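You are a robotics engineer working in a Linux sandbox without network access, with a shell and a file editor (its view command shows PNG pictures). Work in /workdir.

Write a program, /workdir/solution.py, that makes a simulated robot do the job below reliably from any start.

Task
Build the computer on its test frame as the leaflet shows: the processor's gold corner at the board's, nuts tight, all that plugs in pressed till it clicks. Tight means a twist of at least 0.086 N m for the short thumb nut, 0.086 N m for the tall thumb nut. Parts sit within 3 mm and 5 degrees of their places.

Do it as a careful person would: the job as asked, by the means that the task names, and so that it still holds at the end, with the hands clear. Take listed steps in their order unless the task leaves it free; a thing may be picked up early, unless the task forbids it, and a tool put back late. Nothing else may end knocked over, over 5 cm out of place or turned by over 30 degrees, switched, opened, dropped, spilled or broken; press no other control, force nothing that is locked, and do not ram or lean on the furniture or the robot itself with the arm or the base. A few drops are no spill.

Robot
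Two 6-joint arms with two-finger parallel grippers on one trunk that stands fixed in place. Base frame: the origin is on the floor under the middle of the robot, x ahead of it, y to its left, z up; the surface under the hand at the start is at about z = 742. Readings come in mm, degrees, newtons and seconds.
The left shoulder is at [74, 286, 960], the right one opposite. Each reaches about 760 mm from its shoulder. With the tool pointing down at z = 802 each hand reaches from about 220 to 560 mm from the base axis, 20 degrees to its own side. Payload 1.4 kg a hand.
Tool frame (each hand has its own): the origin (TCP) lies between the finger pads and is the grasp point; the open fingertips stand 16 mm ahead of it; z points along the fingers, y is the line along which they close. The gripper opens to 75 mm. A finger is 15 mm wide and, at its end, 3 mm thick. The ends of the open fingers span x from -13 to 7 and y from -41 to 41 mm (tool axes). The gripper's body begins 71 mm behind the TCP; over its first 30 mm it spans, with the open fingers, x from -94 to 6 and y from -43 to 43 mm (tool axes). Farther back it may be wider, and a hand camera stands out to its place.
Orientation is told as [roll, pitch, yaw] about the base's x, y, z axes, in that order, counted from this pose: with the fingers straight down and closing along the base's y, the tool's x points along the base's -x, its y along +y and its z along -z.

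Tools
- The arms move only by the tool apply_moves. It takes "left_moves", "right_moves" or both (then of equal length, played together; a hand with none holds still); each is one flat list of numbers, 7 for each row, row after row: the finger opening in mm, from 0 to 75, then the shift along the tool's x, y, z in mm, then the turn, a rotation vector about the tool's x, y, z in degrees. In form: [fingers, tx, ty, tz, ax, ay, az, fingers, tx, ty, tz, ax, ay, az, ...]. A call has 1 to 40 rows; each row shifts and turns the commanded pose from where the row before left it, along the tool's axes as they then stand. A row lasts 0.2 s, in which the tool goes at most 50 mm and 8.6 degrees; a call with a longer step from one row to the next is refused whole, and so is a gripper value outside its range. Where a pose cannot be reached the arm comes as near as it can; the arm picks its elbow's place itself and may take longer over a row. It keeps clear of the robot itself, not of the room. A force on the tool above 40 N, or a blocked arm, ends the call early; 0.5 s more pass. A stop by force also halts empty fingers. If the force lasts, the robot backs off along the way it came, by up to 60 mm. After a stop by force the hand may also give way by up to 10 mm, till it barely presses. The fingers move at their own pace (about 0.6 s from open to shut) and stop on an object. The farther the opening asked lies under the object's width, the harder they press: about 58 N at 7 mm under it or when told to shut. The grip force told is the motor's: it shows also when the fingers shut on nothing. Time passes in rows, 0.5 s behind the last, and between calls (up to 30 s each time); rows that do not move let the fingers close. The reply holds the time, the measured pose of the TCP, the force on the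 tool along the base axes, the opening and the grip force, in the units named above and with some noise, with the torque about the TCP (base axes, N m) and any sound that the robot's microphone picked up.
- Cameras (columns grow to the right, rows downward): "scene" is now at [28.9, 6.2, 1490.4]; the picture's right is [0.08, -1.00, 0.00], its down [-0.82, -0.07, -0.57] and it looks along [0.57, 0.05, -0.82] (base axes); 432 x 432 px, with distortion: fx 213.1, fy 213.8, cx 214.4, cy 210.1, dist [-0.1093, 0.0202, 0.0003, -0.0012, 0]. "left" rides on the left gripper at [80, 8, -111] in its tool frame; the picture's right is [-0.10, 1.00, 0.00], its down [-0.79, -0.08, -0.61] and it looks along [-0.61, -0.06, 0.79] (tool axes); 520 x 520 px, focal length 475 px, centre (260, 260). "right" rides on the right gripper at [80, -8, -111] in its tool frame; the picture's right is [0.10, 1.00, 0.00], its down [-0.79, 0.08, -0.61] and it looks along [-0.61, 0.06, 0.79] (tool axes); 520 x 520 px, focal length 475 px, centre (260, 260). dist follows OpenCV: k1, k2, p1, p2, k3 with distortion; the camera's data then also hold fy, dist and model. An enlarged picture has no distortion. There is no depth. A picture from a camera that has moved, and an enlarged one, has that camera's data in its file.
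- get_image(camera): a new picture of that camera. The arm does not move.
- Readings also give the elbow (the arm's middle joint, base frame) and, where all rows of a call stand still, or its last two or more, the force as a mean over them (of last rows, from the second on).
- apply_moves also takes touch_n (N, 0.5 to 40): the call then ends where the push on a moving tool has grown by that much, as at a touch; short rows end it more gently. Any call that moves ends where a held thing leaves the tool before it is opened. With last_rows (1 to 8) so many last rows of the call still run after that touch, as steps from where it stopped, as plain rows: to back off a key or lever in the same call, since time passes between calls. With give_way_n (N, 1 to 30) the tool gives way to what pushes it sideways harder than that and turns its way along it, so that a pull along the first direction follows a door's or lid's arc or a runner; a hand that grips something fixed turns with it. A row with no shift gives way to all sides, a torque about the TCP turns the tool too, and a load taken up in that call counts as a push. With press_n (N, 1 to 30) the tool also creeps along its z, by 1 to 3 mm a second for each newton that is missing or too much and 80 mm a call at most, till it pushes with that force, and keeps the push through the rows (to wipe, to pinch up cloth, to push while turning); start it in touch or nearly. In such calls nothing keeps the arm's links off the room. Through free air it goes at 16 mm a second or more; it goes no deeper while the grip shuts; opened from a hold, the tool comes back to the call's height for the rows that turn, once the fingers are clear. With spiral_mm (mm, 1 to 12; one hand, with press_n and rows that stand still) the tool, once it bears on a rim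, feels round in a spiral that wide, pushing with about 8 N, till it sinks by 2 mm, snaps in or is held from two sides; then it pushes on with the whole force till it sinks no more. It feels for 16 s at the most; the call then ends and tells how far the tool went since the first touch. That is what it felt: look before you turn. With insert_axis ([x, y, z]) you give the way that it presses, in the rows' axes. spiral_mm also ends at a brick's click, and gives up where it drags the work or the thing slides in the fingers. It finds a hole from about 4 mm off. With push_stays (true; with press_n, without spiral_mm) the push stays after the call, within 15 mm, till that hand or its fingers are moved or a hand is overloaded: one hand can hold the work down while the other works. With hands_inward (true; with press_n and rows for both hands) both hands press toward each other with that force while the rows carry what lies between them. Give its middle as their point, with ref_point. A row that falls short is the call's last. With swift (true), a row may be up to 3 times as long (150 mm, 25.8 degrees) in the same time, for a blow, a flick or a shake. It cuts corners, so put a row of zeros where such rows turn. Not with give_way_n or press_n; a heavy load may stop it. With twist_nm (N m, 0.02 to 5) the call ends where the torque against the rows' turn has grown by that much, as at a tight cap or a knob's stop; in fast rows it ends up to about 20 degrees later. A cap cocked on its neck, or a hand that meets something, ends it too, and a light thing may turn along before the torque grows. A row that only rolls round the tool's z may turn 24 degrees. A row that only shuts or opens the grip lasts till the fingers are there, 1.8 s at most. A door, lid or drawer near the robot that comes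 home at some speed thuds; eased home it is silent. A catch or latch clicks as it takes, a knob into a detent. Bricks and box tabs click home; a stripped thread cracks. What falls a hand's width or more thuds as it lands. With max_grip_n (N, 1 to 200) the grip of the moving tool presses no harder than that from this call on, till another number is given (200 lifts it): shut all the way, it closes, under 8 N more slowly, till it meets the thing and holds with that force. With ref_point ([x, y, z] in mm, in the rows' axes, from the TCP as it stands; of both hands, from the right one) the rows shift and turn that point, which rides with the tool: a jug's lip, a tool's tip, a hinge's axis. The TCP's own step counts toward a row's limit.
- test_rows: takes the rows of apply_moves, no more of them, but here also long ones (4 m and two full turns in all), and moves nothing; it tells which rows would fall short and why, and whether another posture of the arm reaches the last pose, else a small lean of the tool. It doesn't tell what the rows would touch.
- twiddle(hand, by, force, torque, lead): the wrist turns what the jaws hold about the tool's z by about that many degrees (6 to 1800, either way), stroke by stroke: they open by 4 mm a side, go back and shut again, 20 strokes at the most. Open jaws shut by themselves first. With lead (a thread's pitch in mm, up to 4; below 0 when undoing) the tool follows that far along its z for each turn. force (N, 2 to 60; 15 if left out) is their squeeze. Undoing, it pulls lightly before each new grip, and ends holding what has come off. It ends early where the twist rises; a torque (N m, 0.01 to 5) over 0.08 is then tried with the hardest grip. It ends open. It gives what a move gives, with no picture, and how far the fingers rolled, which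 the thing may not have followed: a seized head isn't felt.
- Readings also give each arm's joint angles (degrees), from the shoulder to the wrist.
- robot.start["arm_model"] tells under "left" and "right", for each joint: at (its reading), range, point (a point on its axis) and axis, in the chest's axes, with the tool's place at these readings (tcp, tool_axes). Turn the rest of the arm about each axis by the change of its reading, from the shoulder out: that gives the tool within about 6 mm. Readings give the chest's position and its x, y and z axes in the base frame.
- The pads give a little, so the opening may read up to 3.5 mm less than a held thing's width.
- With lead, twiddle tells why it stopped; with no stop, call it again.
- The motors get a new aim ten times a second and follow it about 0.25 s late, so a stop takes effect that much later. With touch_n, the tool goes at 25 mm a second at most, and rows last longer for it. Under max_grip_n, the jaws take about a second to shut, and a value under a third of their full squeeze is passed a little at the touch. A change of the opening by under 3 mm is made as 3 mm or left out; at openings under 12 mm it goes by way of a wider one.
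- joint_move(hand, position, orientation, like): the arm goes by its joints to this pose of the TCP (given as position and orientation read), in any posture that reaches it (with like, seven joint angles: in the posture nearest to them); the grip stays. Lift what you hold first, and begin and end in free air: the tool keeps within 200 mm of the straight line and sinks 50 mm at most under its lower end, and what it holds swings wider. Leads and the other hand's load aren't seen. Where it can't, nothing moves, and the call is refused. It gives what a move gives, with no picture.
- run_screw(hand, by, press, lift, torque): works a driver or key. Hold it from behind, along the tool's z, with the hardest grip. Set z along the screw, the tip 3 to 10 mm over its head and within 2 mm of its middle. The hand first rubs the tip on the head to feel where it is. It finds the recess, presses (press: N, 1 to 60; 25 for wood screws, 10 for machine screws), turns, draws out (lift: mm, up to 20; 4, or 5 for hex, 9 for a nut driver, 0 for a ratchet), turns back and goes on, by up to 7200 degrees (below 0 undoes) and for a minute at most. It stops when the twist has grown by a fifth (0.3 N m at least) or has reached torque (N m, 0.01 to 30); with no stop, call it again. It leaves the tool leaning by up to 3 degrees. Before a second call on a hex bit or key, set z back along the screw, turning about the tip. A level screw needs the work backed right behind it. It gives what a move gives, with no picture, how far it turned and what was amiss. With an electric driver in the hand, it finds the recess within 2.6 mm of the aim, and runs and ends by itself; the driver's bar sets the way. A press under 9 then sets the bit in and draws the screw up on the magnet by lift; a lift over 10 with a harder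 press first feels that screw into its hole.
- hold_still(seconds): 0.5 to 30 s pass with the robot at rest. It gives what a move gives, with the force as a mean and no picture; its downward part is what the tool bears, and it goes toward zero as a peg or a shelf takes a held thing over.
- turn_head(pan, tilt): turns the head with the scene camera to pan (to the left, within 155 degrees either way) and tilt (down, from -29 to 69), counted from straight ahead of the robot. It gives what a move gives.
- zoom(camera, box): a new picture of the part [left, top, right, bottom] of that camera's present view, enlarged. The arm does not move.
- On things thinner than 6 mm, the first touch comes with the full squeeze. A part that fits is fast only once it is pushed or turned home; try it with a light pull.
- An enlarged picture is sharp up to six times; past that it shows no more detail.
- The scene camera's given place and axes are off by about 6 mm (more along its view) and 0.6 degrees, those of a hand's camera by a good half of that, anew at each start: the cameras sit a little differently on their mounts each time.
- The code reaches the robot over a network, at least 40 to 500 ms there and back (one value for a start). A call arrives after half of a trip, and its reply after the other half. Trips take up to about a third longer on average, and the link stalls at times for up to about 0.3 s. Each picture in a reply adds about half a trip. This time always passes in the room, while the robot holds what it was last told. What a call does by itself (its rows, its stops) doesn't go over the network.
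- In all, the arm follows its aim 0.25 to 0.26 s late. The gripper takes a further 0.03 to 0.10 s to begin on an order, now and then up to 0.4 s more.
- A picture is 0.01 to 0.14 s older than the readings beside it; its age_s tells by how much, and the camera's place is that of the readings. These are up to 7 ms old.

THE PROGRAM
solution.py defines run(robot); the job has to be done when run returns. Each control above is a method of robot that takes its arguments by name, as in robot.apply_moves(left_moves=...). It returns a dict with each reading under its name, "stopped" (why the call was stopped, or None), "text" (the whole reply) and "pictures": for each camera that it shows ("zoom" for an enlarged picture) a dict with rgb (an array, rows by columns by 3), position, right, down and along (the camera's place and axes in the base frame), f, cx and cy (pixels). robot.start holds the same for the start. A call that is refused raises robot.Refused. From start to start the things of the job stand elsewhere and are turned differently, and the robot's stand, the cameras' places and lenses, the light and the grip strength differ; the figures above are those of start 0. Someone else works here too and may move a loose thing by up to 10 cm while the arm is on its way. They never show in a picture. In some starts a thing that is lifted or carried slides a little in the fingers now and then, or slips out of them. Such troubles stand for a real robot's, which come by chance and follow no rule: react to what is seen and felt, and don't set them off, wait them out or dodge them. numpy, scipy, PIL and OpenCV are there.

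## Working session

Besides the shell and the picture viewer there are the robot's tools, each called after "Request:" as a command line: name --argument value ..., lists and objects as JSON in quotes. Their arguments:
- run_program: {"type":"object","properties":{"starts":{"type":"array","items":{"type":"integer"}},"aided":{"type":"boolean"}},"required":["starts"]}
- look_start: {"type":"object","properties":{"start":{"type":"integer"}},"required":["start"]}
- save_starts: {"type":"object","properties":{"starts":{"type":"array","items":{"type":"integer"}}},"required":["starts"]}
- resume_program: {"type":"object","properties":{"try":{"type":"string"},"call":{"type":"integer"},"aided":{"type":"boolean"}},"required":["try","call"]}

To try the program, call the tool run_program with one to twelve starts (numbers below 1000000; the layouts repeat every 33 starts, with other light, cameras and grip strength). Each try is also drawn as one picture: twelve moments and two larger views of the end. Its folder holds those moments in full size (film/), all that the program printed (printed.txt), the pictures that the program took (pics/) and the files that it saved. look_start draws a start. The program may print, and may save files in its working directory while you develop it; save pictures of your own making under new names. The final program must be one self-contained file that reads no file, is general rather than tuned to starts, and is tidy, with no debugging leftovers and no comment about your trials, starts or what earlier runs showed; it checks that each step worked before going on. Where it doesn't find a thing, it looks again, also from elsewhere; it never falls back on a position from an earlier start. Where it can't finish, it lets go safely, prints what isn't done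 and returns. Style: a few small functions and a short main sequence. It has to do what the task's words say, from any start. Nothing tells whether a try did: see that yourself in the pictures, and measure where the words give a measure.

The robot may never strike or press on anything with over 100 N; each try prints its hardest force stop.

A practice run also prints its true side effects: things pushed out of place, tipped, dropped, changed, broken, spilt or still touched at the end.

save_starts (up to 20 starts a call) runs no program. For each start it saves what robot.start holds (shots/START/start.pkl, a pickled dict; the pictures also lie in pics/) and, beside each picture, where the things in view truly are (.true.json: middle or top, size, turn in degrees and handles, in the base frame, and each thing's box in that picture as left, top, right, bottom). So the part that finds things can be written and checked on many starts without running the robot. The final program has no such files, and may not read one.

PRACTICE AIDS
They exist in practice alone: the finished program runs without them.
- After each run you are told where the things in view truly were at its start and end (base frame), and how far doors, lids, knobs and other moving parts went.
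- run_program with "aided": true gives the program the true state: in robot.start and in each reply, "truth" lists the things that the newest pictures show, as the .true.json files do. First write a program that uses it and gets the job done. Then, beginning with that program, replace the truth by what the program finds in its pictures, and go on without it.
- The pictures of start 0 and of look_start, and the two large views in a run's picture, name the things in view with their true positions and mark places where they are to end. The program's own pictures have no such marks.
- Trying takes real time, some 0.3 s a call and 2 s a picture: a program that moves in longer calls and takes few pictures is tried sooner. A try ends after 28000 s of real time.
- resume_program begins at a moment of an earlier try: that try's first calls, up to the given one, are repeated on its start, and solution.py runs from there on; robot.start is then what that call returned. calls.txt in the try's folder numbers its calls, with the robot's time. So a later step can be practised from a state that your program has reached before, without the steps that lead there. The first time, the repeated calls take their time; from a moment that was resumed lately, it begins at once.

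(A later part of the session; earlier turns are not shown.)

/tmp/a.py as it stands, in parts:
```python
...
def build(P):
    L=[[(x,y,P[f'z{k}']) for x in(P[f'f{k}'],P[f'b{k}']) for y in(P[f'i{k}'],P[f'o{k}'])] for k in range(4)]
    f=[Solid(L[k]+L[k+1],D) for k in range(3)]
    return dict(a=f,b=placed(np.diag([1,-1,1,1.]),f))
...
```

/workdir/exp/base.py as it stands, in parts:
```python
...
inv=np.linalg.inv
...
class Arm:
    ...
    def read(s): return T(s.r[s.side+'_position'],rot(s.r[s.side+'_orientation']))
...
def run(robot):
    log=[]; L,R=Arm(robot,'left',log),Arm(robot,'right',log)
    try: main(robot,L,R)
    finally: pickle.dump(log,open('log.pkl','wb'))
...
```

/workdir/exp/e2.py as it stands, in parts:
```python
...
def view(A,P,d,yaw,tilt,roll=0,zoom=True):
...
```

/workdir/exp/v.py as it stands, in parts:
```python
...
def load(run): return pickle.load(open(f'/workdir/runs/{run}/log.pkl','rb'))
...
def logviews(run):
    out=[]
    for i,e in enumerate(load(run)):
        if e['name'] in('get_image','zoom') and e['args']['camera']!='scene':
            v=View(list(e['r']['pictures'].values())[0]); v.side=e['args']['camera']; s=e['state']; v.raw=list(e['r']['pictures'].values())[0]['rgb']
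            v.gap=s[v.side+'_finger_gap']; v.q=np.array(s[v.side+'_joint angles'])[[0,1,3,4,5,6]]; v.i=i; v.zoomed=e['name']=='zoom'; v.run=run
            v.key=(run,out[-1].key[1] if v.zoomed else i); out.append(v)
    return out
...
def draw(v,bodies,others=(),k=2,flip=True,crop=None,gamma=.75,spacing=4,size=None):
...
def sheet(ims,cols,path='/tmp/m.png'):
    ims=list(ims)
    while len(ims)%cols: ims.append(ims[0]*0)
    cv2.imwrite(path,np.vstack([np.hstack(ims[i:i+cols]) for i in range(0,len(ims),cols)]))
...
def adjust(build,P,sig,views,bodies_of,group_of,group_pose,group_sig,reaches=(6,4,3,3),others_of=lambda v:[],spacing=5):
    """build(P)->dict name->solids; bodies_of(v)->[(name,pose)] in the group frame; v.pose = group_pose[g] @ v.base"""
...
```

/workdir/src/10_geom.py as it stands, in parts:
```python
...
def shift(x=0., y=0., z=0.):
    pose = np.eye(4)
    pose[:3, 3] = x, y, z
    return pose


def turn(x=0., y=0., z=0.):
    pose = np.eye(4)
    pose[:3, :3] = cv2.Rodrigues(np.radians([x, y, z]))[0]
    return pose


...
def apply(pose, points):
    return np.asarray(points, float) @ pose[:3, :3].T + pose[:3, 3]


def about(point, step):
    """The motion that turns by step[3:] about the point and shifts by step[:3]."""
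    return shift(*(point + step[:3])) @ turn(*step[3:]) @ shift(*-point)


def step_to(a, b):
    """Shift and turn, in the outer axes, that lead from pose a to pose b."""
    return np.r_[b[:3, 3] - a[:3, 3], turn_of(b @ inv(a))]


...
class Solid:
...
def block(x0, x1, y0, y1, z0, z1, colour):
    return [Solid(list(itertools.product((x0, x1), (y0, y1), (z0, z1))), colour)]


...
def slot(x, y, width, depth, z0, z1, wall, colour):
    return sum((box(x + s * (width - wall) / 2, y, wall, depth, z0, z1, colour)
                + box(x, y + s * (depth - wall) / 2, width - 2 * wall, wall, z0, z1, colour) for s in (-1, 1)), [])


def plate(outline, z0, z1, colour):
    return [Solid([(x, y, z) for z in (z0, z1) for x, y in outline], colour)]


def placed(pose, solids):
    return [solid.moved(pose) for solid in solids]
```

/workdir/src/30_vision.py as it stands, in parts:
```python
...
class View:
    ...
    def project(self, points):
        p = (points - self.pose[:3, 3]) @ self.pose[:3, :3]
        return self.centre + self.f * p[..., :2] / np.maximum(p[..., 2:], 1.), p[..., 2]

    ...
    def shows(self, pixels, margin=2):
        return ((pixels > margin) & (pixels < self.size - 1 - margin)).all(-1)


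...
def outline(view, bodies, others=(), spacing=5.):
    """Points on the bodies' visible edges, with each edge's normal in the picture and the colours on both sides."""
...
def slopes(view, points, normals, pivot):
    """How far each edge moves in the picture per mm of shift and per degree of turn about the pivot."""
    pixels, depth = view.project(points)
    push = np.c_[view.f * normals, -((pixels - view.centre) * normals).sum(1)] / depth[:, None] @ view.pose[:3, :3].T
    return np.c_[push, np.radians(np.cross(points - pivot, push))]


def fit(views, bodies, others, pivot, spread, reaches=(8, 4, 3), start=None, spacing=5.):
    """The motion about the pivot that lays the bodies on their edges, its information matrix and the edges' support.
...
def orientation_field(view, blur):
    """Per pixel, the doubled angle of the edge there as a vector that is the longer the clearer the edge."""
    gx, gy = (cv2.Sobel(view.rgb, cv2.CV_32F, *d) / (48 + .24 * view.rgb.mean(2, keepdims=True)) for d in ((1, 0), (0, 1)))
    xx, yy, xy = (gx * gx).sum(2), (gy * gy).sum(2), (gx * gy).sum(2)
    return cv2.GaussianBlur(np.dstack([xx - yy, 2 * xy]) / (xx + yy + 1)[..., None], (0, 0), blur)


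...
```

View /tmp/m.png

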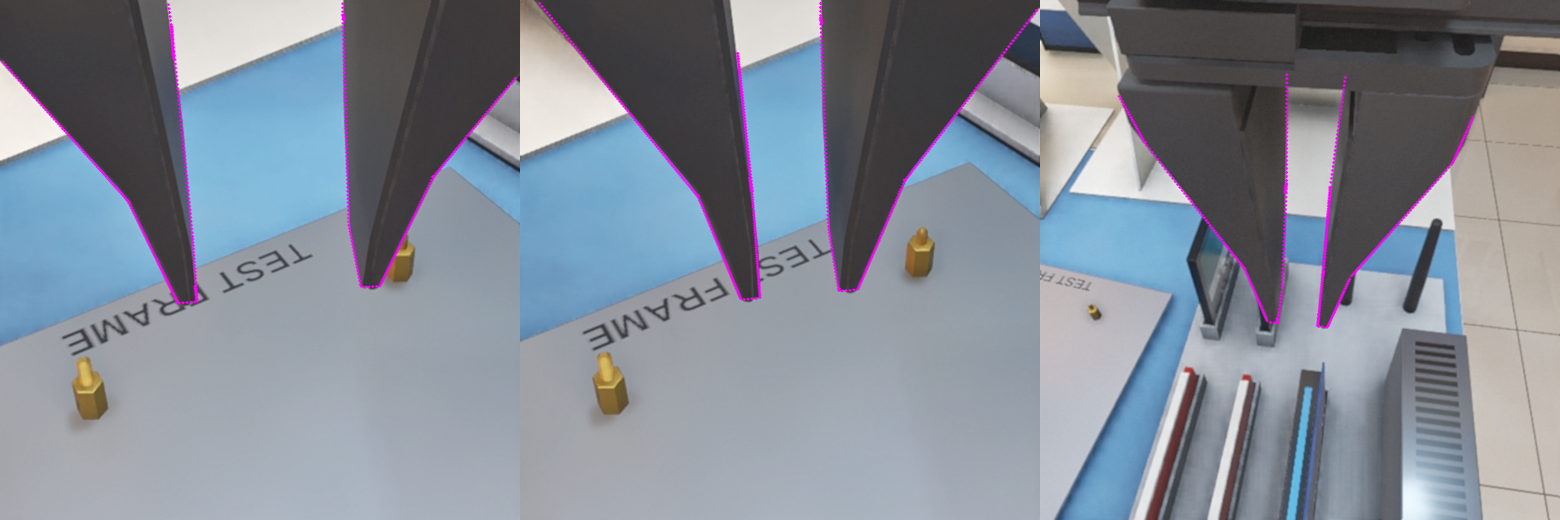

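```bash
cd /workdir && cat >> src/30_vision.py <<'E'


def slide(field, pixels, weights, reach):
    """The mean of weights times field over the pixels, for every shift of them by up to reach."""
    padded = np.pad(field, ((reach, reach), (reach, reach), (0, 0)))
    total = np.zeros((2 * reach + 1, 2 * reach + 1), np.float32)
    for (u, v), w in zip(np.rint(pixels).astype(int), np.float32(weights)):
        total += padded[v:v + 2 * reach + 1, u:u + 2 * reach + 1] @ w
    return total / max(len(pixels), 1)


def candidates(view, bodies, others, pivot, spread, yaws, reach, count=3):
    """The likeliest motions about the pivot, from sliding the bodies' outline over the picture at these turns."""
    field, found = orientation_field(view, 2.), []
    points, normals, _, _ = outline(view, bodies, others)
    if len(points) < 8:
        return []
    every = slice(None, None, 1 + len(points) // 300)
    for yaw in yaws:
        turned = apply(about(pivot, np.r_[0, 0, 0, 0, 0, yaw]), points[every])
        pixels = view.project(turned)[0]
        seen = view.shows(pixels)
        x, y = normals[every][seen].T
        score = slide(field, pixels[seen], np.c_[x * x - y * y, 2 * x * y], reach)
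        for v, u in np.argwhere((score == cv2.dilate(score, np.ones((9, 9)))) & (score > max(.6 * score.max(), 0))):
            found.append((score[v, u], yaw, u - reach, v - reach))
    slope = np.concatenate([slopes(view, points[every], np.tile(d, (len(points[every]), 1)), pivot) for d in np.eye(2)])
    prior = inv(spread if np.ndim(spread) == 2 else np.diag(np.square(spread)))
    gain = np.linalg.solve(slope.T @ slope / len(slope) + prior, slope.T / len(slope))
    return [gain @ np.repeat([u, v], len(slope) // 2) + np.r_[0, 0, 0, 0, 0, yaw]
            for _, yaw, u, v in sorted(found, reverse=True)[:count]]


def locate(view, bodies, others, pivot, spread, yaws=(0,), reach=30):
    """Like fit, for bodies that may be far from where they are expected."""
    tries = [fit([view], bodies, [others], pivot, spread, (10, 5), start, 8.)
             for start in candidates(view, bodies, others, pivot, spread, yaws, reach)]
    start = max(tries, key=lambda t: t[2].sum())[0] if tries else None
    return fit([view], bodies, [others], pivot, spread, (4, 3), start)
E
cat > exp/mod1.py <<'E'
GREEN,RED,WHITE,BLACK,BLUE,STEEL,BRASS,ORANGE,YELLOW,GREY,MAT=(45,105,60),(175,40,35),(225,222,212),(42,42,44),(40,75,160),(165,170,175),(175,140,50),(215,115,40),(230,205,45),(185,185,187),(85,140,195)
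MOUNT={'left':shift(80.05,8.1,-111.3)@turn(-28.48,-31.42,91.8),'right':shift(80.35,-8.15,-111.75)@turn(-30.56,-27.75,81.11)}
LV=[[(x,y,z) for x in xs for y in ys] for z,xs,ys in((13.7,(-6,6),(0,2.9)),(-11.7,(-27.3,5.6),(.6,7.6)),(-51,(-65.5,6.4),(3.4,23.3)),(-70,(-84,9),(3.4,23.3)))]
FINGER=[Solid(a+b,(9,9,9)) for a,b in zip(LV,LV[1:])]; FINGER2=placed(np.diag([1,-1,1,1.]),FINGER); PALM=block(-94,11,-60,60,-100,-67,(9,9,9))
_fg=pickle.load(open('/tmp/fing.pkl','rb'))[1]
def hand_of(v,s):
    H=v.pose@inv(_fg[(s,v.side)]@MOUNT[v.side]); return [(FINGER,H@shift(0,v.gap/2,0)),(FINGER2,H@shift(0,-v.gap/2,0)),(PALM,H)]
def truth(s): 
    out={}
    for n in('scene','left','right'):
        for t in json.load(open(f'/workdir/shots/{s}/pics/000_{n}.true.json'))['things']:
            l=out.setdefault(t['name'],[])
            if not any(norm(np.array(t['centre'])-u['centre'])<3 for u in l): l.append(t)
    return out
PB=dict(h1x=-76,h1y=76,h2x=75,h2y=77,h3x=-64,h3y=-77,h4x=45,h4y=-77,hd=5,io0=-46,io1=57,io2=62,io3=84,ioh=33.4,
 r1=-48,r2=72,ry=-11,rw=9.5,rl=140,rh=6,rt=2,px=-79.5,py=-7.5,pw=9,pl=91,ph=10,pt=2,sx=11.5,sy=-11,sw=46,sh=6,st=3,sr=9,sb=2,
 sd=46,s1=8,s1h=10,s2=4,s2h=22,wx=-24,wy=41,ww=30,wd=9,wh=6,wt=2,cx=-19,cy=-74,cw=27,cd=9,ch=8,ct=2,bx=45,by=44,bd=11,bh=1,bp=3,bph=7,
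 t1x=-21,t1y=-29,t2x=-21,t2y=-44.5,t3x=-5.5,t3y=-44.5,kx=-34.5,ky=-20,kp=9,kd=6,kh=9,th=1.6)
def board(P):
    g=type('P',(),P); m=box(0,0,170,170,-g.th,0,GREEN)
    for x,y in((g.h1x,g.h1y),(g.h2x,g.h2y),(g.h3x,g.h3y),(g.h4x,g.h4y)): m+=rod(x,y,g.hd,-1,.05,BLACK)
    m+=block(g.io0,g.io1,g.io2,g.io3,0,g.ioh-.5,(60,95,70))+block(g.io0,g.io1,g.io2,g.io3,g.ioh-.5,g.ioh,STEEL)
    for x in(g.r1,g.r2): m+=slot(x,g.ry,g.rw,g.rl,0,g.rh,g.rt,RED)
    m+=slot(g.px,g.py,g.pw,g.pl,0,g.ph,g.pt,WHITE)+box(g.sx,g.sy,g.sw,g.sw,0,g.sb,BLACK)
    for s in(-1,1):
        m+=box(g.sx,g.sy+s*(g.sw-g.st)/2,g.sw,g.st,g.sb,g.sh,WHITE)
        for t in(-1,1): m+=box(g.sx+t*(g.sw-g.st)/2,g.sy+s*(g.sw/2-g.st-g.sr/2),g.st,g.sr,g.sb,g.sh,WHITE)
        m+=rod(g.sx,g.sy+s*g.sd,g.s1,0,g.s1h,(90,110,100))+rod(g.sx,g.sy+s*g.sd,g.s2,g.s1h,g.s2h,STEEL)
    m+=slot(g.wx,g.wy,g.ww,g.wd,0,g.wh,g.wt,BLUE)+slot(g.cx,g.cy,g.cw,g.cd,0,g.ch,g.ct,BLACK)
    m+=rod(g.bx,g.by,g.bd,0,g.bh,WHITE)+rod(g.bx,g.by,g.bp,g.bh,g.bph,BRASS)+plate([(g.t1x,g.t1y),(g.t2x,g.t2y),(g.t3x,g.t3y)],0,.1,YELLOW)
    for k in range(4): m+=rod(g.kx,g.ky+k*g.kp,g.kd,0,g.kh-.3,(70,100,80))+rod(g.kx,g.ky+k*g.kp,g.kd,g.kh-.3,g.kh,(200,200,200))
    return dict(board=m)
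PF=dict(th=3,a1x=-113,a1y=80,a2x=38,a2y=80,a3x=-101,a3y=-73,a4x=8,a4y=-73,ad=9,ah=10,ap=4,aph=17,px=146,py=101,pd=10,ph=8,pp=5,pph=16,
 ox=80,oy1=-39,oy2=46,ow=14,ol=78,oh=30,ot=2.5,bx=131,by=5,bw=48,bl=158,bh=12,bt=3,kx=69,ky=-97,kd=16,kh=8,ux=103,uy=-97,uw=23,ud=15,uh=12,ut=4.5)
def frame(P):
    g=type('P',(),P); m=box(0,0,310,220,-g.th,0,(150,150,158))
    for x,y in((g.a1x,g.a1y),(g.a2x,g.a2y),(g.a3x,g.a3y),(g.a4x,g.a4y)): m+=rod(x,y,g.ad,0,g.ah,BRASS)+rod(x,y,g.ap,g.ah,g.aph,BRASS)
    for s in(-1,1): m+=rod(s*g.px,g.py,g.pd,0,g.ph,BRASS)+rod(s*g.px,g.py,g.pp,g.ph,g.pph,BRASS)
    for y in(g.oy1,g.oy2): m+=slot(g.ox,y,g.ow,g.ol,0,g.oh,g.ot,ORANGE)
    m+=slot(g.bx,g.by,g.bw,g.bl,0,g.bh,g.bt,BLACK)+rod(g.kx,g.ky,g.kd,0,g.kh,BLACK)+slot(g.ux,g.uy,g.uw,g.ud,0,g.uh,g.ut,BLUE)
    return dict(frame=m)
TABLE=(block(100,1000,-700,700,735,742,MAT),np.eye(4))
def lay(t,z): return shift(t['centre'][0],t['centre'][1],z)@turn(0,0,t['yaw'])
E
cat > /tmp/b.py <<'E'
exec(open('/workdir/exp/v.py').read()); exec(open('/workdir/exp/mod1.py').read())
B=board(PB)['board']; F=frame(PF)['frame']; res={}
for run,s in(('009_start2',2),('008_start0',0)):
    tr=truth(s); bodies=[(B,lay(tr['main board'][0],763.6)),(F,lay(tr['test frame'][0],745))]
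    for v in logviews(run):
        if v.zoomed: continue
        hb=hand_of(v,s); n=[len(outline(v,[b],hb)[0]) for b in bodies]
        if max(n)<150: continue
        k=int(np.argmax(n)); t0=time.time(); piv=v.pose[:3,3]
        tot,H,sup=locate(v,[bodies[k]],hb+[TABLE,bodies[1-k]],piv,[10,10,10,3,3,3],yaws=(-4,-2,0,2,4),reach=70)
        pose=inv(about(piv,tot))@v.pose; res[v.key]=(k,pose,sup.mean())
        Hr=v.told@inv(MOUNT[v.side]); Ht=pose@inv(_fg[(s,v.side)]@MOUNT[v.side])
        print(run[:3],v.i,v.side[0],k,len(sup),'%.2f'%sup.mean(),step_to(Hr,Ht).round(1),'%.1f'%(time.time()-t0))
pickle.dump(res,open('/tmp/res.pkl','wb'))
E
python3 /tmp/b.py
```

```text
009 3 l 1 437 0.36 [-1.9 -1.5 -1.8 -1.7 -1.3 -1.4] 0.1
009 6 l 1 425 0.36 [-0.4 -1.3 -1.7 -1.7 -1.  -1.4] 0.1
009 9 l 1 406 0.40 [-2.4 -0.4 -2.8 -2.  -1.6 -1.7] 0.1
009 12 l 1 433 0.37 [-2.3 -0.4 -2.3 -2.  -1.5 -1.6] 0.1
009 15 l 1 432 0.38 [-1.8 -0.6 -2.4 -2.  -1.3 -1.7] 0.1
009 19 l 0 1814 0.36 [ 1.8  0.2  3.4 -0.6 -3.1 -0.7] 0.2
009 22 l 0 1829 0.36 [ 0.7 -1.3  6.1 -0.  -2.5 -1. ] 0.2
009 25 l 0 1857 0.35 [ 1.5 -1.3  4.3 -0.4 -2.4 -0.6] 0.2
009 28 l 0 1744 0.29 [ 1.7  1.8  2.7 -0.1 -3.1 -0.2] 0.2
009 31 l 0 1559 0.27 [ 3.2  1.5  4.3 -0.6 -0.4 -0.8] 0.2
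009 34 l 0 1437 0.32 [ 2.6  0.8 -0.3  0.7 -1.2 -0.3] 0.2
009 37 l 0 2051 0.34 [ 0.7 -0.4  2.1 -0.2 -3.6 -0.6] 0.2
009 40 l 0 2181 0.34 [ 0.2  0.   5.3  0.2 -2.9 -1.1] 0.2
009 43 l 0 1738 0.33 [ 0.7 -0.   5.6 -0.2 -1.7  0. ] 0.2
009 46 l 0 1157 0.35 [ 1.2 -2.2  1.9 -0.5 -2.8 -0.4] 0.2
009 49 l 0 1747 0.30 [ 0.3 -2.3  4.7 -0.8 -2.7 -1. ] 0.2
009 52 l 0 2146 0.29 [ 1.4 -1.3  4.1 -0.6 -2.  -0.7] 0.2
009 55 l 0 1120 0.42 [ 2.3 -0.1  0.4 -1.7 -2.4 -0.8] 0.2
009 58 l 0 1267 0.27 [ 3.4 -2.3  5.4 -0.6  0.2 -0.3] 0.2
009 61 l 0 1578 0.33 [ 1.3 -0.1  3.2 -1.6 -2.4 -0.6] 0.2
009 64 l 0 576 0.37 [ 1.9 -0.9  2.6 -2.1 -1.9 -1.1] 0.1
009 67 l 0 1112 0.40 [-2.5 -3.5  5.1 -0.5 -3.  -1. ] 0.2
009 70 l 0 1052 0.31 [ 2.9 -3.7  4.3  0.7 -1.2 -0.5] 0.2
009 73 l 0 229 0.47 [ 0.5 -0.8 11.7  0.6 -0.9 -0. ] 0.1
009 76 l 0 1354 0.36 [-2.4  2.1  5.6  0.4 -3.  -1. ] 0.2
009 79 l 0 1266 0.35 [-2.8  2.3  6.1  0.4 -3.1 -0.8] 0.2
009 82 l 1 288 0.32 [ 6.4  2.7  0.8 -0.4 -1.6 -1.1] 0.1
009 85 l 1 228 0.26 [ 3.4  1.6  1.5  0.4 -2.2 -0.9] 0.1
009 88 l 0 498 0.42 [-1.6  0.7  4.2 -1.1 -2.7 -1.4] 0.2
009 91 l 0 418 0.48 [ 0.5  0.8  2.7 -0.8 -3.1 -1.3] 0.1
009 94 l 0 1099 0.32 [-1.4  5.2  6.2  0.2 -2.4 -0.9] 0.2
009 97 l 0 1098 0.32 [-1.1  5.   5.9  0.1 -2.5 -0.8] 0.2
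009 101 l 1 908 0.33 [-1.2 -6.5 -1.3 -0.8 -2.7 -1.1] 0.2
009 104 l 1 389 0.39 [-0.4 -3.2  4.5 -0.1 -3.1 -1. ] 0.2
009 107 l 1 830 0.31 [-4.6 -3.4  0.7 -2.6 -0.6 -0.5] 0.2
009 110 l 1 376 0.35 [  3.3 -10.7  -5.6  -0.3  -2.6  -0.5] 0.1
009 113 l 1 213 0.45 [-0.2  3.9  6.2 -0.1 -3.1 -1.5] 0.2
009 116 l 1 228 0.45 [ 0.   3.2  5.9 -0.4 -3.  -1.4] 0.2
009 119 l 1 904 0.21 [-5.   0.9  7.7  0.4 -1.8 -1.8] 0.2
009 122 l 1 861 0.31 [-0.3 -2.6  2.8  0.8 -2.1 -1.7] 0.2
009 125 l 1 972 0.34 [ 2.7  3.4 -2.5 -3.   0.1 -0. ] 0.2
009 128 l 1 193 0.58 [-3.8 -6.  -4.3 -0.7 -2.  -0.9] 0.1
009 131 l 1 449 0.33 [-2.9 -5.9  1.  -0.5  2.3 -0.8] 0.1
009 134 l 1 691 0.26 [-6.3 -6.5 -0.8 -2.1 -0.4 -0.8] 0.2
009 137 l 1 1060 0.32 [-1.  -4.4 -1.7 -1.2 -2.4 -1.3] 0.2
009 140 l 1 1016 0.28 [-0.7 -4.2  2.6  0.8 -1.3 -1.7] 0.2
009 143 l 1 1073 0.36 [ 0.7  3.   0.4 -3.8 -0.7 -0.3] 0.2
009 167 r 1 272 0.41 [-4.2 -1.8 -2.1 -0.3  0.4  2.3] 0.1
009 170 r 1 371 0.53 [-1.2  2.  -7.7  1.  -0.2  2.2] 0.1
009 179 r 1 171 0.50 [-1.5  0.5 -0.8 -0.1 -0.4  1.9] 0.1
009 188 r 1 186 0.51 [ 0.1  0.4 -1.8  0.4  0.   2.3] 0.1
009 197 r 1 327 0.44 [ 1.2  0.4 -4.4  0.6  0.2  2.3] 0.1
009 203 r 1 81 0.45 [ -3.3 -20.6 -11.3  -5.9   0.4   2.3] 0.1
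009 218 r 1 175 0.55 [-0.1  0.  -5.6 -0.3  0.4  2.1] 0.1
009 221 r 1 204 0.38 [-5.6 -1.8  4.1 -0.5  0.6  1.4] 0.1
009 224 r 1 203 0.36 [-6.3 -2.  -0.5 -0.   0.1  2.4] 0.1
009 227 r 1 203 0.36 [-4.4 -1.  -2.1 -0.   0.2  2.5] 0.1
009 230 r 1 205 0.34 [-4.4 -1.2  2.  -0.7  0.6  2.6] 0.1
009 234 r 1 770 0.39 [ 2.7  2.2  0.7 -0.5 -0.1  2.3] 0.2
009 237 r 1 768 0.41 [ 0.6 -2.3 -1.8 -0.4  0.8  2.2] 0.2
009 240 r 1 697 0.38 [ 0.5  3.  -1.7 -0.2  1.7  2.1] 0.1
009 243 r 1 345 0.50 [ 0.3  0.2 -3.2  0.1  0.1  2.3] 0.1
009 246 r 1 666 0.31 [-2.  -2.6 -3.2  0.2  0.5  2.4] 0.2
009 249 r 1 301 0.44 [-3.6  5.6  0.  -1.6  2.   1.6] 0.1
009 252 r 1 475 0.39 [ 2.2  3.2 -7.4  0.8  0.5  2.5] 0.2
009 255 r 1 276 0.48 [-4.6 -0.4 -1.9 -1.   0.2  1.8] 0.1
009 258 r 1 213 0.56 [-1.8  6.2 -1.6 -1.3  2.2  1.1] 0.1
008 3 l 1 86 0.26 [ 1.8  0.5 -2.5 -1.   0.3  2.9] 0.1
008 7 l 1 299 0.44 [ 1.2 -9.1  2.7  2.6 -1.   2.4] 0.1
008 11 l 1 343 0.44 [ 0.6 -9.6  2.1  2.7 -0.9  2.2] 0.1
008 15 l 1 431 0.38 [ 1.1 -5.3  2.4  1.  -0.3  2.1] 0.1
008 19 l 0 789 0.41 [-0.2 -2.8  2.   0.3 -1.   2.4] 0.2
008 23 l 1 608 0.35 [ 4.4 -8.3  2.6  0.6 -1.2  2.3] 0.1
008 27 l 0 152 0.18 [11.4  6.9 10.8  3.  -2.8  1. ] 0.1
008 31 l 0 402 0.14 [15.4 11.6  5.1  2.8 -3.1  0.6] 0.1
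008 35 l 0 883 0.39 [ 6.9  3.4  2.5 -0.5  1.2  1.9] 0.1
008 39 l 0 1438 0.36 [ 1.5  1.1  1.9 -0.3 -0.1  2.3] 0.2
008 43 l 0 1658 0.36 [ 1.6 -0.1  3.4  0.6 -0.3  2.6] 0.2
008 47 l 0 1557 0.28 [ 4.4  3.  -1.6 -1.   0.3  1.5] 0.2
008 51 l 0 1850 0.42 [ 1.5  0.2  1.6  1.  -0.8  2.1] 0.2
008 55 l 0 1595 0.39 [-2.9  0.8  3.1  0.4 -0.8  2.4] 0.2
008 59 l 0 1242 0.40 [-1.1  0.2  6.1  0.5 -0.1  2.3] 0.2
008 63 l 0 928 0.45 [-0.9  2.2 -0.4  1.7 -1.9  2.2] 0.2
008 69 r 1 444 0.41 [ 6.5 -2.3 -4.5 -0.5 -1.5 -1.6] 0.1
008 77 r 1 655 0.30 [ 6.   9.  -2.2 -0.6 -1.4 -1. ] 0.2
008 81 r 1 396 0.41 [ 2.2 -4.8 -8.7  0.8 -2.2 -1.9] 0.1
008 89 r 1 588 0.28 [ 4.1  4.6 -5.   0.  -1.6 -1.6] 0.1
008 97 r 1 1017 0.28 [ 1.4  2.6 -5.6  1.3 -1.1 -1.5] 0.2
008 101 r 1 712 0.39 [-0.5 -3.6 -6.1  2.7 -1.  -2. ] 0.1
```

```bash
cd /workdir && rm -f /tmp/m.png && cat > /tmp/c.py <<'E'
exec(open('/workdir/exp/v.py').read()); exec(open('/workdir/exp/mod1.py').read())
res=pickle.load(open('/tmp/res.pkl','rb'))
def getviews(k):
    out=[]
    for run,s in(('009_start2',2),('008_start0',0)):
        tr=truth(s); W=[lay(tr['main board'][0],763.6),lay(tr['test frame'][0],745)]
        for v in logviews(run):
            if v.key in res and res[v.key][0]==k and res[v.key][2]>.24:
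                v.s=s; v.base=inv(W[k])@res[v.key][1]; v.W=inv(W[k]); v.rest=[(board(PB)['board'] if k else frame(PF)['frame'],v.W@W[1-k]),(TABLE[0],v.W)] if not out or out[-1].s!=s else out[-1].rest; out.append(v)
    return out
if __name__=='__main__':
  k=int(sys.argv[1]); views=getviews(k); name=('board','frame')[k]; build=(board,frame)[k]
  gp={v.key:np.eye(4) for v in views}
  P,tot=adjust(build,(PB,PF)[k],lambda n:1.5,views,lambda v:[(name,np.eye(4))],lambda v:v.key,gp,[5,5,5,2,2,2],reaches=(10,8,6,5,4,3,3),others_of=lambda v:hand_of(v,v.s)+v.rest,spacing=7)
  pickle.dump((P,gp),open(f'/tmp/{name}.pkl','wb')); M=build(P)[name]
  ids=[int(a) for a in sys.argv[2:]]
  sheet([draw(v,[(M,np.eye(4))],hand_of(v,v.s),k=1.5,spacing=7) for v in views if v.i in ids and v.s==2],2)
E
time python3 /tmp/c.py 0 29 38 47 59
```

```text
support 0.483 support 0.519 support 0.536 support 0.540 support 0.542 support 0.546 support 0.547 
h1x=-75.49(0.24) h1y=75.57(0.29) h2x=75.14(0.21) h2y=75.63(0.28) h3x=-63.48(0.22) h3y=-76.92(0.20) h4x=44.93(0.11) h4y=-76.94(0.10) hd=4.91(0.11) io0=-42.40(0.11) io1=57.88(0.08) io2=60.75(0.11) io3=84.68(0.13) ioh=32.78(0.08) r1=-46.43(0.08) r2=72.12(0.04) ry=-11.67(0.07) rw=8.29(0.03) rl=140.19(0.13) rh=5.95(0.05) rt=1.70(0.02) px=-78.59(0.11) py=-7.64(0.13) pw=8.35(0.09) pl=90.21(0.21) ph=7.93(0.12) pt=1.72(0.07) sx=11.80(0.06) sy=-11.57(0.07) sw=44.83(0.05) sh=5.33(0.07) st=3.17(0.04) sr=8.32(0.08) sb=2.73(0.07) sd=45.15(0.05) s1=8.03(0.07) s1h=6.86(0.11) s2=4.03(0.09) s2h=21.97(0.30) wx=-22.33(0.09) wy=40.55(0.09) ww=28.40(0.11) wd=7.85(0.08) wh=6.84(0.10) wt=1.58(0.06) cx=-18.30(0.09) cy=-73.88(0.06) cw=26.18(0.11) cd=9.11(0.09) ch=6.99(0.10) ct=1.62(0.06) bx=46.01(0.07) by=42.57(0.11) bd=10.30(0.11) bh=1.52(0.16) bp=2.76(0.16) bph=6.83(0.41) t1x=-20.47(0.16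) t1y=-28.30(0.24) t2x=-20.49(0.16) t2y=-43.87(0.14) t3x=-4.82(0.24) t3y=-43.88(0.14) kx=-33.45(0.09) ky=-19.66(0.10) kp=9.02(0.03) kd=5.88(0.05) kh=6.67(0.09) th=1.84(0.10)
real	0m49.780s
user	0m48.827s
sys	0m2.853s
```

View /tmp/m.png

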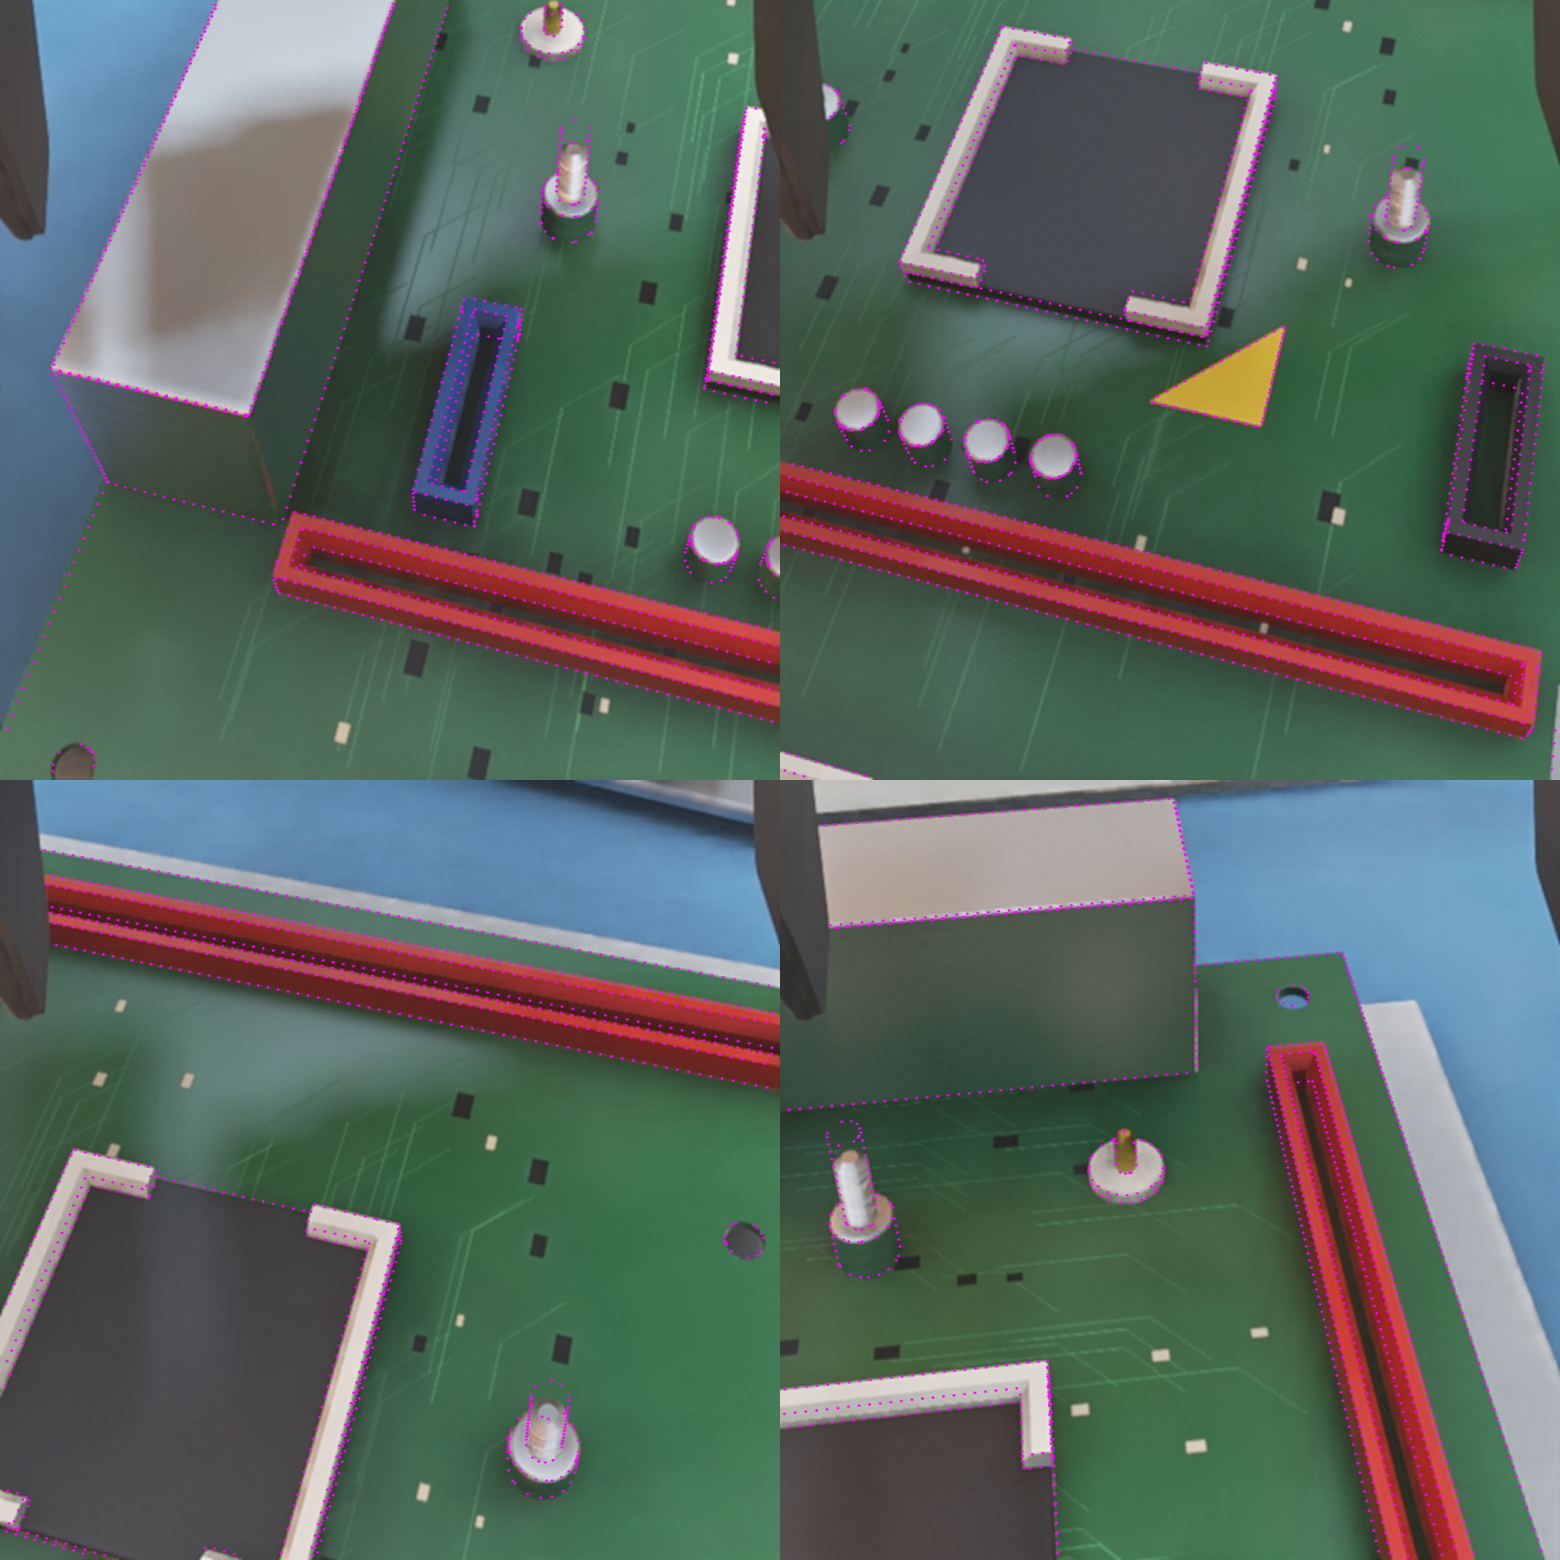

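```bash
cd /workdir && rm -f /tmp/m.png && time python3 /tmp/c.py 1 120 123 247 253
```

```text
support 0.345 support 0.368 support 0.385 support 0.403 support 0.413 support 0.419 support 0.421 
th=3.46(0.06) a1x=-114.67(0.08) a1y=79.72(0.08) a2x=38.74(0.14) a2y=80.33(0.11) a3x=-102.64(0.09) a3y=-72.64(0.10) a4x=7.66(0.10) a4y=-72.73(0.10) ad=8.54(0.04) ah=11.87(0.08) ap=3.60(0.08) aph=17.07(0.17) px=145.46(0.07) py=100.11(0.06) pd=10.09(0.09) ph=12.34(0.14) pp=5.96(0.09) pph=18.05(0.14) ox=80.07(0.10) oy1=-37.01(0.09) oy2=47.13(0.08) ow=14.25(0.04) ol=77.30(0.08) oh=26.44(0.07) ot=1.79(0.03) bx=130.89(0.07) by=4.89(0.08) bw=48.02(0.10) bl=157.80(0.15) bh=13.96(0.08) bt=1.96(0.05) kx=69.78(0.14) ky=-97.38(0.15) kd=15.77(0.16) kh=8.41(0.23) ux=104.20(0.13) uy=-97.28(0.08) uw=22.75(0.16) ud=14.94(0.12) uh=11.91(0.15) ut=4.10(0.10)
real	0m22.344s
user	0m22.710s
sys	0m0.629s
```

View /tmp/m.png

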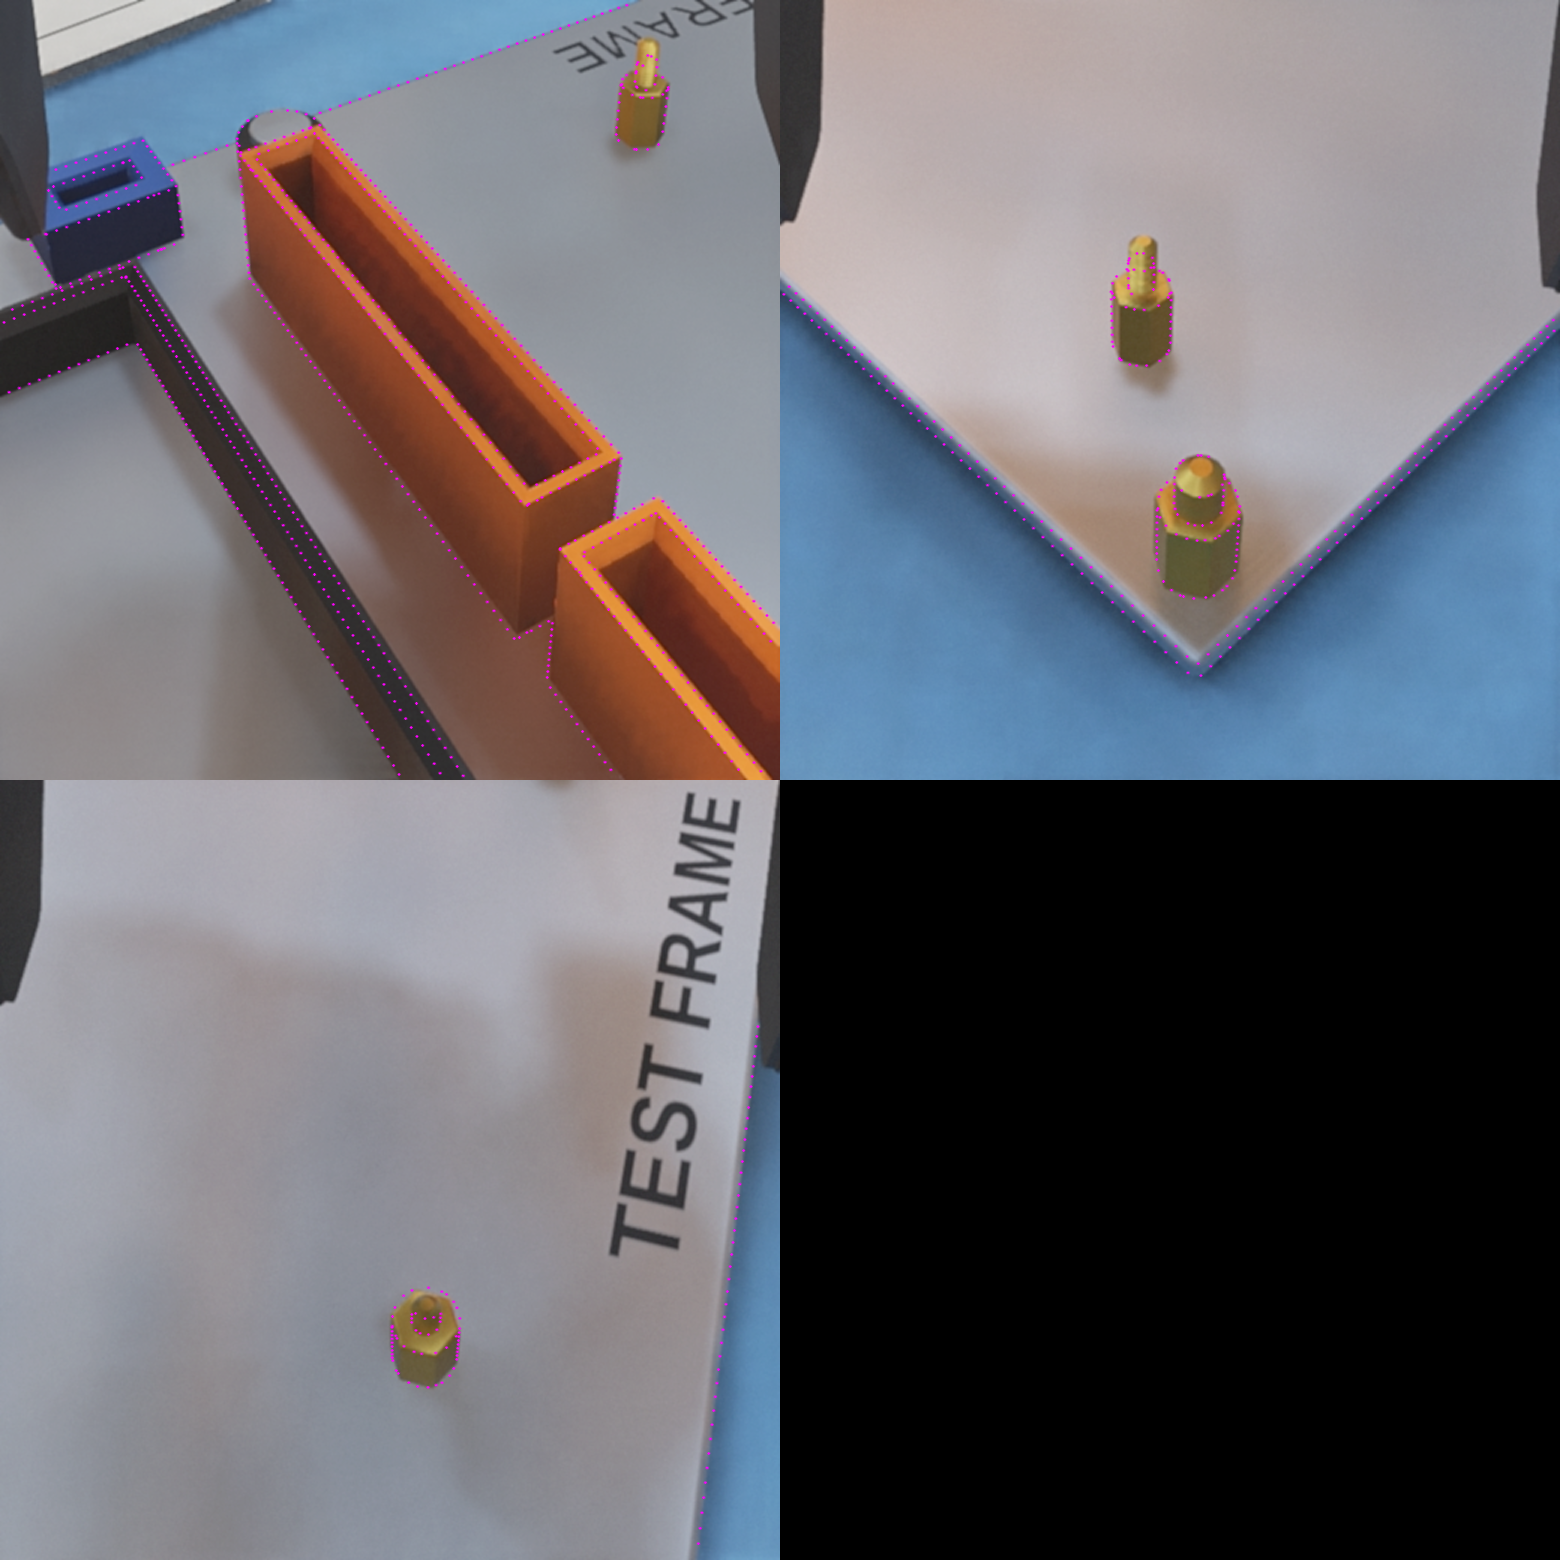

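```bash
cd /workdir && rm -f /tmp/m.png && python3 - <<'E'
import pickle
s=open('exp/mod1.py').read()
s=s.replace("m=box(0,0,310,220,-g.th,0,(150,150,158))","m=box(0,0,g.W,220,-g.th,0,(150,150,158))").replace("m=box(0,0,170,170,-g.th,0,GREEN)","m=box(0,0,g.W,170,-g.th,0,GREEN)")
s=s.replace("rod(x,y,g.ad,0,g.ah,BRASS)+rod(x,y,g.ap,g.ah,g.aph,BRASS)","rod(x,y,g.ad,0,g.ah,BRASS,sides=6)+rod(x,y,g.ap,g.ah,g.aph,BRASS)").replace("rod(s*g.px,g.py,g.pd,0,g.ph,BRASS)+rod(s*g.px,g.py,g.pp,g.ph,g.pph,BRASS)","rod(s*g.px,g.py,g.pd,0,g.ph,BRASS,sides=6)+rod(s*g.px,g.py,g.pp,g.ph,g.pph,BRASS)")
s=s.replace("m+=slot(g.bx,g.by,g.bw,g.bl,0,g.bh,g.bt,BLACK)+rod(g.kx,g.ky,g.kd,0,g.kh,BLACK)","m+=slot(g.bx,g.by,g.bw,g.bl,0,g.bh,g.bt,(20,20,20))+rod(g.kx,g.ky,g.kd,0,g.kh,BLACK)+rod(g.kx,g.ky,g.kd2,g.kh,g.kh2,GREY)")
PB={k:round(float(v),2) for k,v in pickle.load(open('/tmp/board.pkl','rb'))[0].items()}; PF={k:round(float(v),2) for k,v in pickle.load(open('/tmp/frame.pkl','rb'))[0].items()}
PB.update(W=170,s2h=17.5); PF.update(W=310,aph=20,ad=9,pd=10.5,kd2=11,kh2=10,bt=3.5,th=3)
s+=f"\nPB={PB}\nPF={PF}\n"
open('exp/mod1.py','w').write(s)
E
sed -i 's/lay(tr\[.test frame.\]\[0\],745)/lay(tr["test frame"][0],748)/' /tmp/b.py /tmp/c.py; python3 /tmp/b.py | awk '{n[$4]++; s[$4]+=$6} END{for(k in n) print k,n[k],s[k]/n[k]}'; (python3 /tmp/c.py 0 29 | tail -1 > /tmp/o0 &  python3 /tmp/c.py 1 129 235 > /tmp/o1; wait); cat /tmp/o0 /tmp/o1 | sed 's/([0-9.]*)//g'
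```

```text
0 36 0.517778
1 53 0.47
h1x=-75.10 h1y=75.31 h2x=75.18 h2y=75.25 h3x=-63.08 h3y=-76.97 h4x=45.07 h4y=-76.96 hd=4.92 io0=-42.06 io1=58.02 io2=60.44 io3=84.38 ioh=32.78 r1=-46.08 r2=72.19 ry=-11.79 rw=8.27 rl=140.00 rh=5.96 rt=1.70 px=-78.16 py=-7.79 pw=8.31 pl=90.04 ph=7.91 pt=1.71 sx=12.03 sy=-11.72 sw=44.73 sh=5.31 st=3.16 sr=8.30 sb=2.73 sd=45.06 s1=7.99 s1h=6.83 s2=4.12 s2h=16.36 wx=-22.04 wy=40.31 ww=28.31 wd=7.83 wh=6.87 wt=1.57 cx=-18.02 cy=-73.89 cw=26.11 cd=9.10 ch=6.92 ct=1.63 bx=46.13 by=42.33 bd=10.25 bh=1.59 bp=2.77 bph=6.87 t1x=-20.20 t1y=-28.36 t2x=-20.18 t2y=-43.95 t3x=-4.56 t3y=-43.94 kx=-33.13 ky=-19.79 kp=9.00 kd=5.86 kh=6.64 th=1.84 W=170.07
support 0.431 support 0.438 support 0.444 support 0.447 support 0.450 support 0.453 support 0.455 
th=3.36 a1x=-113.94 a1y=80.08 a2x=37.52 a2y=80.46 a3x=-101.82 a3y=-72.64 a4x=7.10 a4y=-72.69 ad=8.83 ah=12.14 ap=3.77 aph=20.29 px=144.32 py=100.16 pd=10.33 ph=12.43 pp=5.89 pph=18.07 ox=78.87 oy1=-37.45 oy2=47.11 ow=14.20 ol=77.61 oh=25.34 ot=1.79 bx=129.27 by=4.71 bw=48.19 bl=158.15 bh=14.09 bt=2.02 kx=68.76 ky=-97.75 kd=15.70 kh=8.14 ux=102.94 uy=-97.41 uw=22.96 ud=14.73 uh=12.14 ut=4.07 W=307.25 kd2=10.96 kh2=9.70
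```

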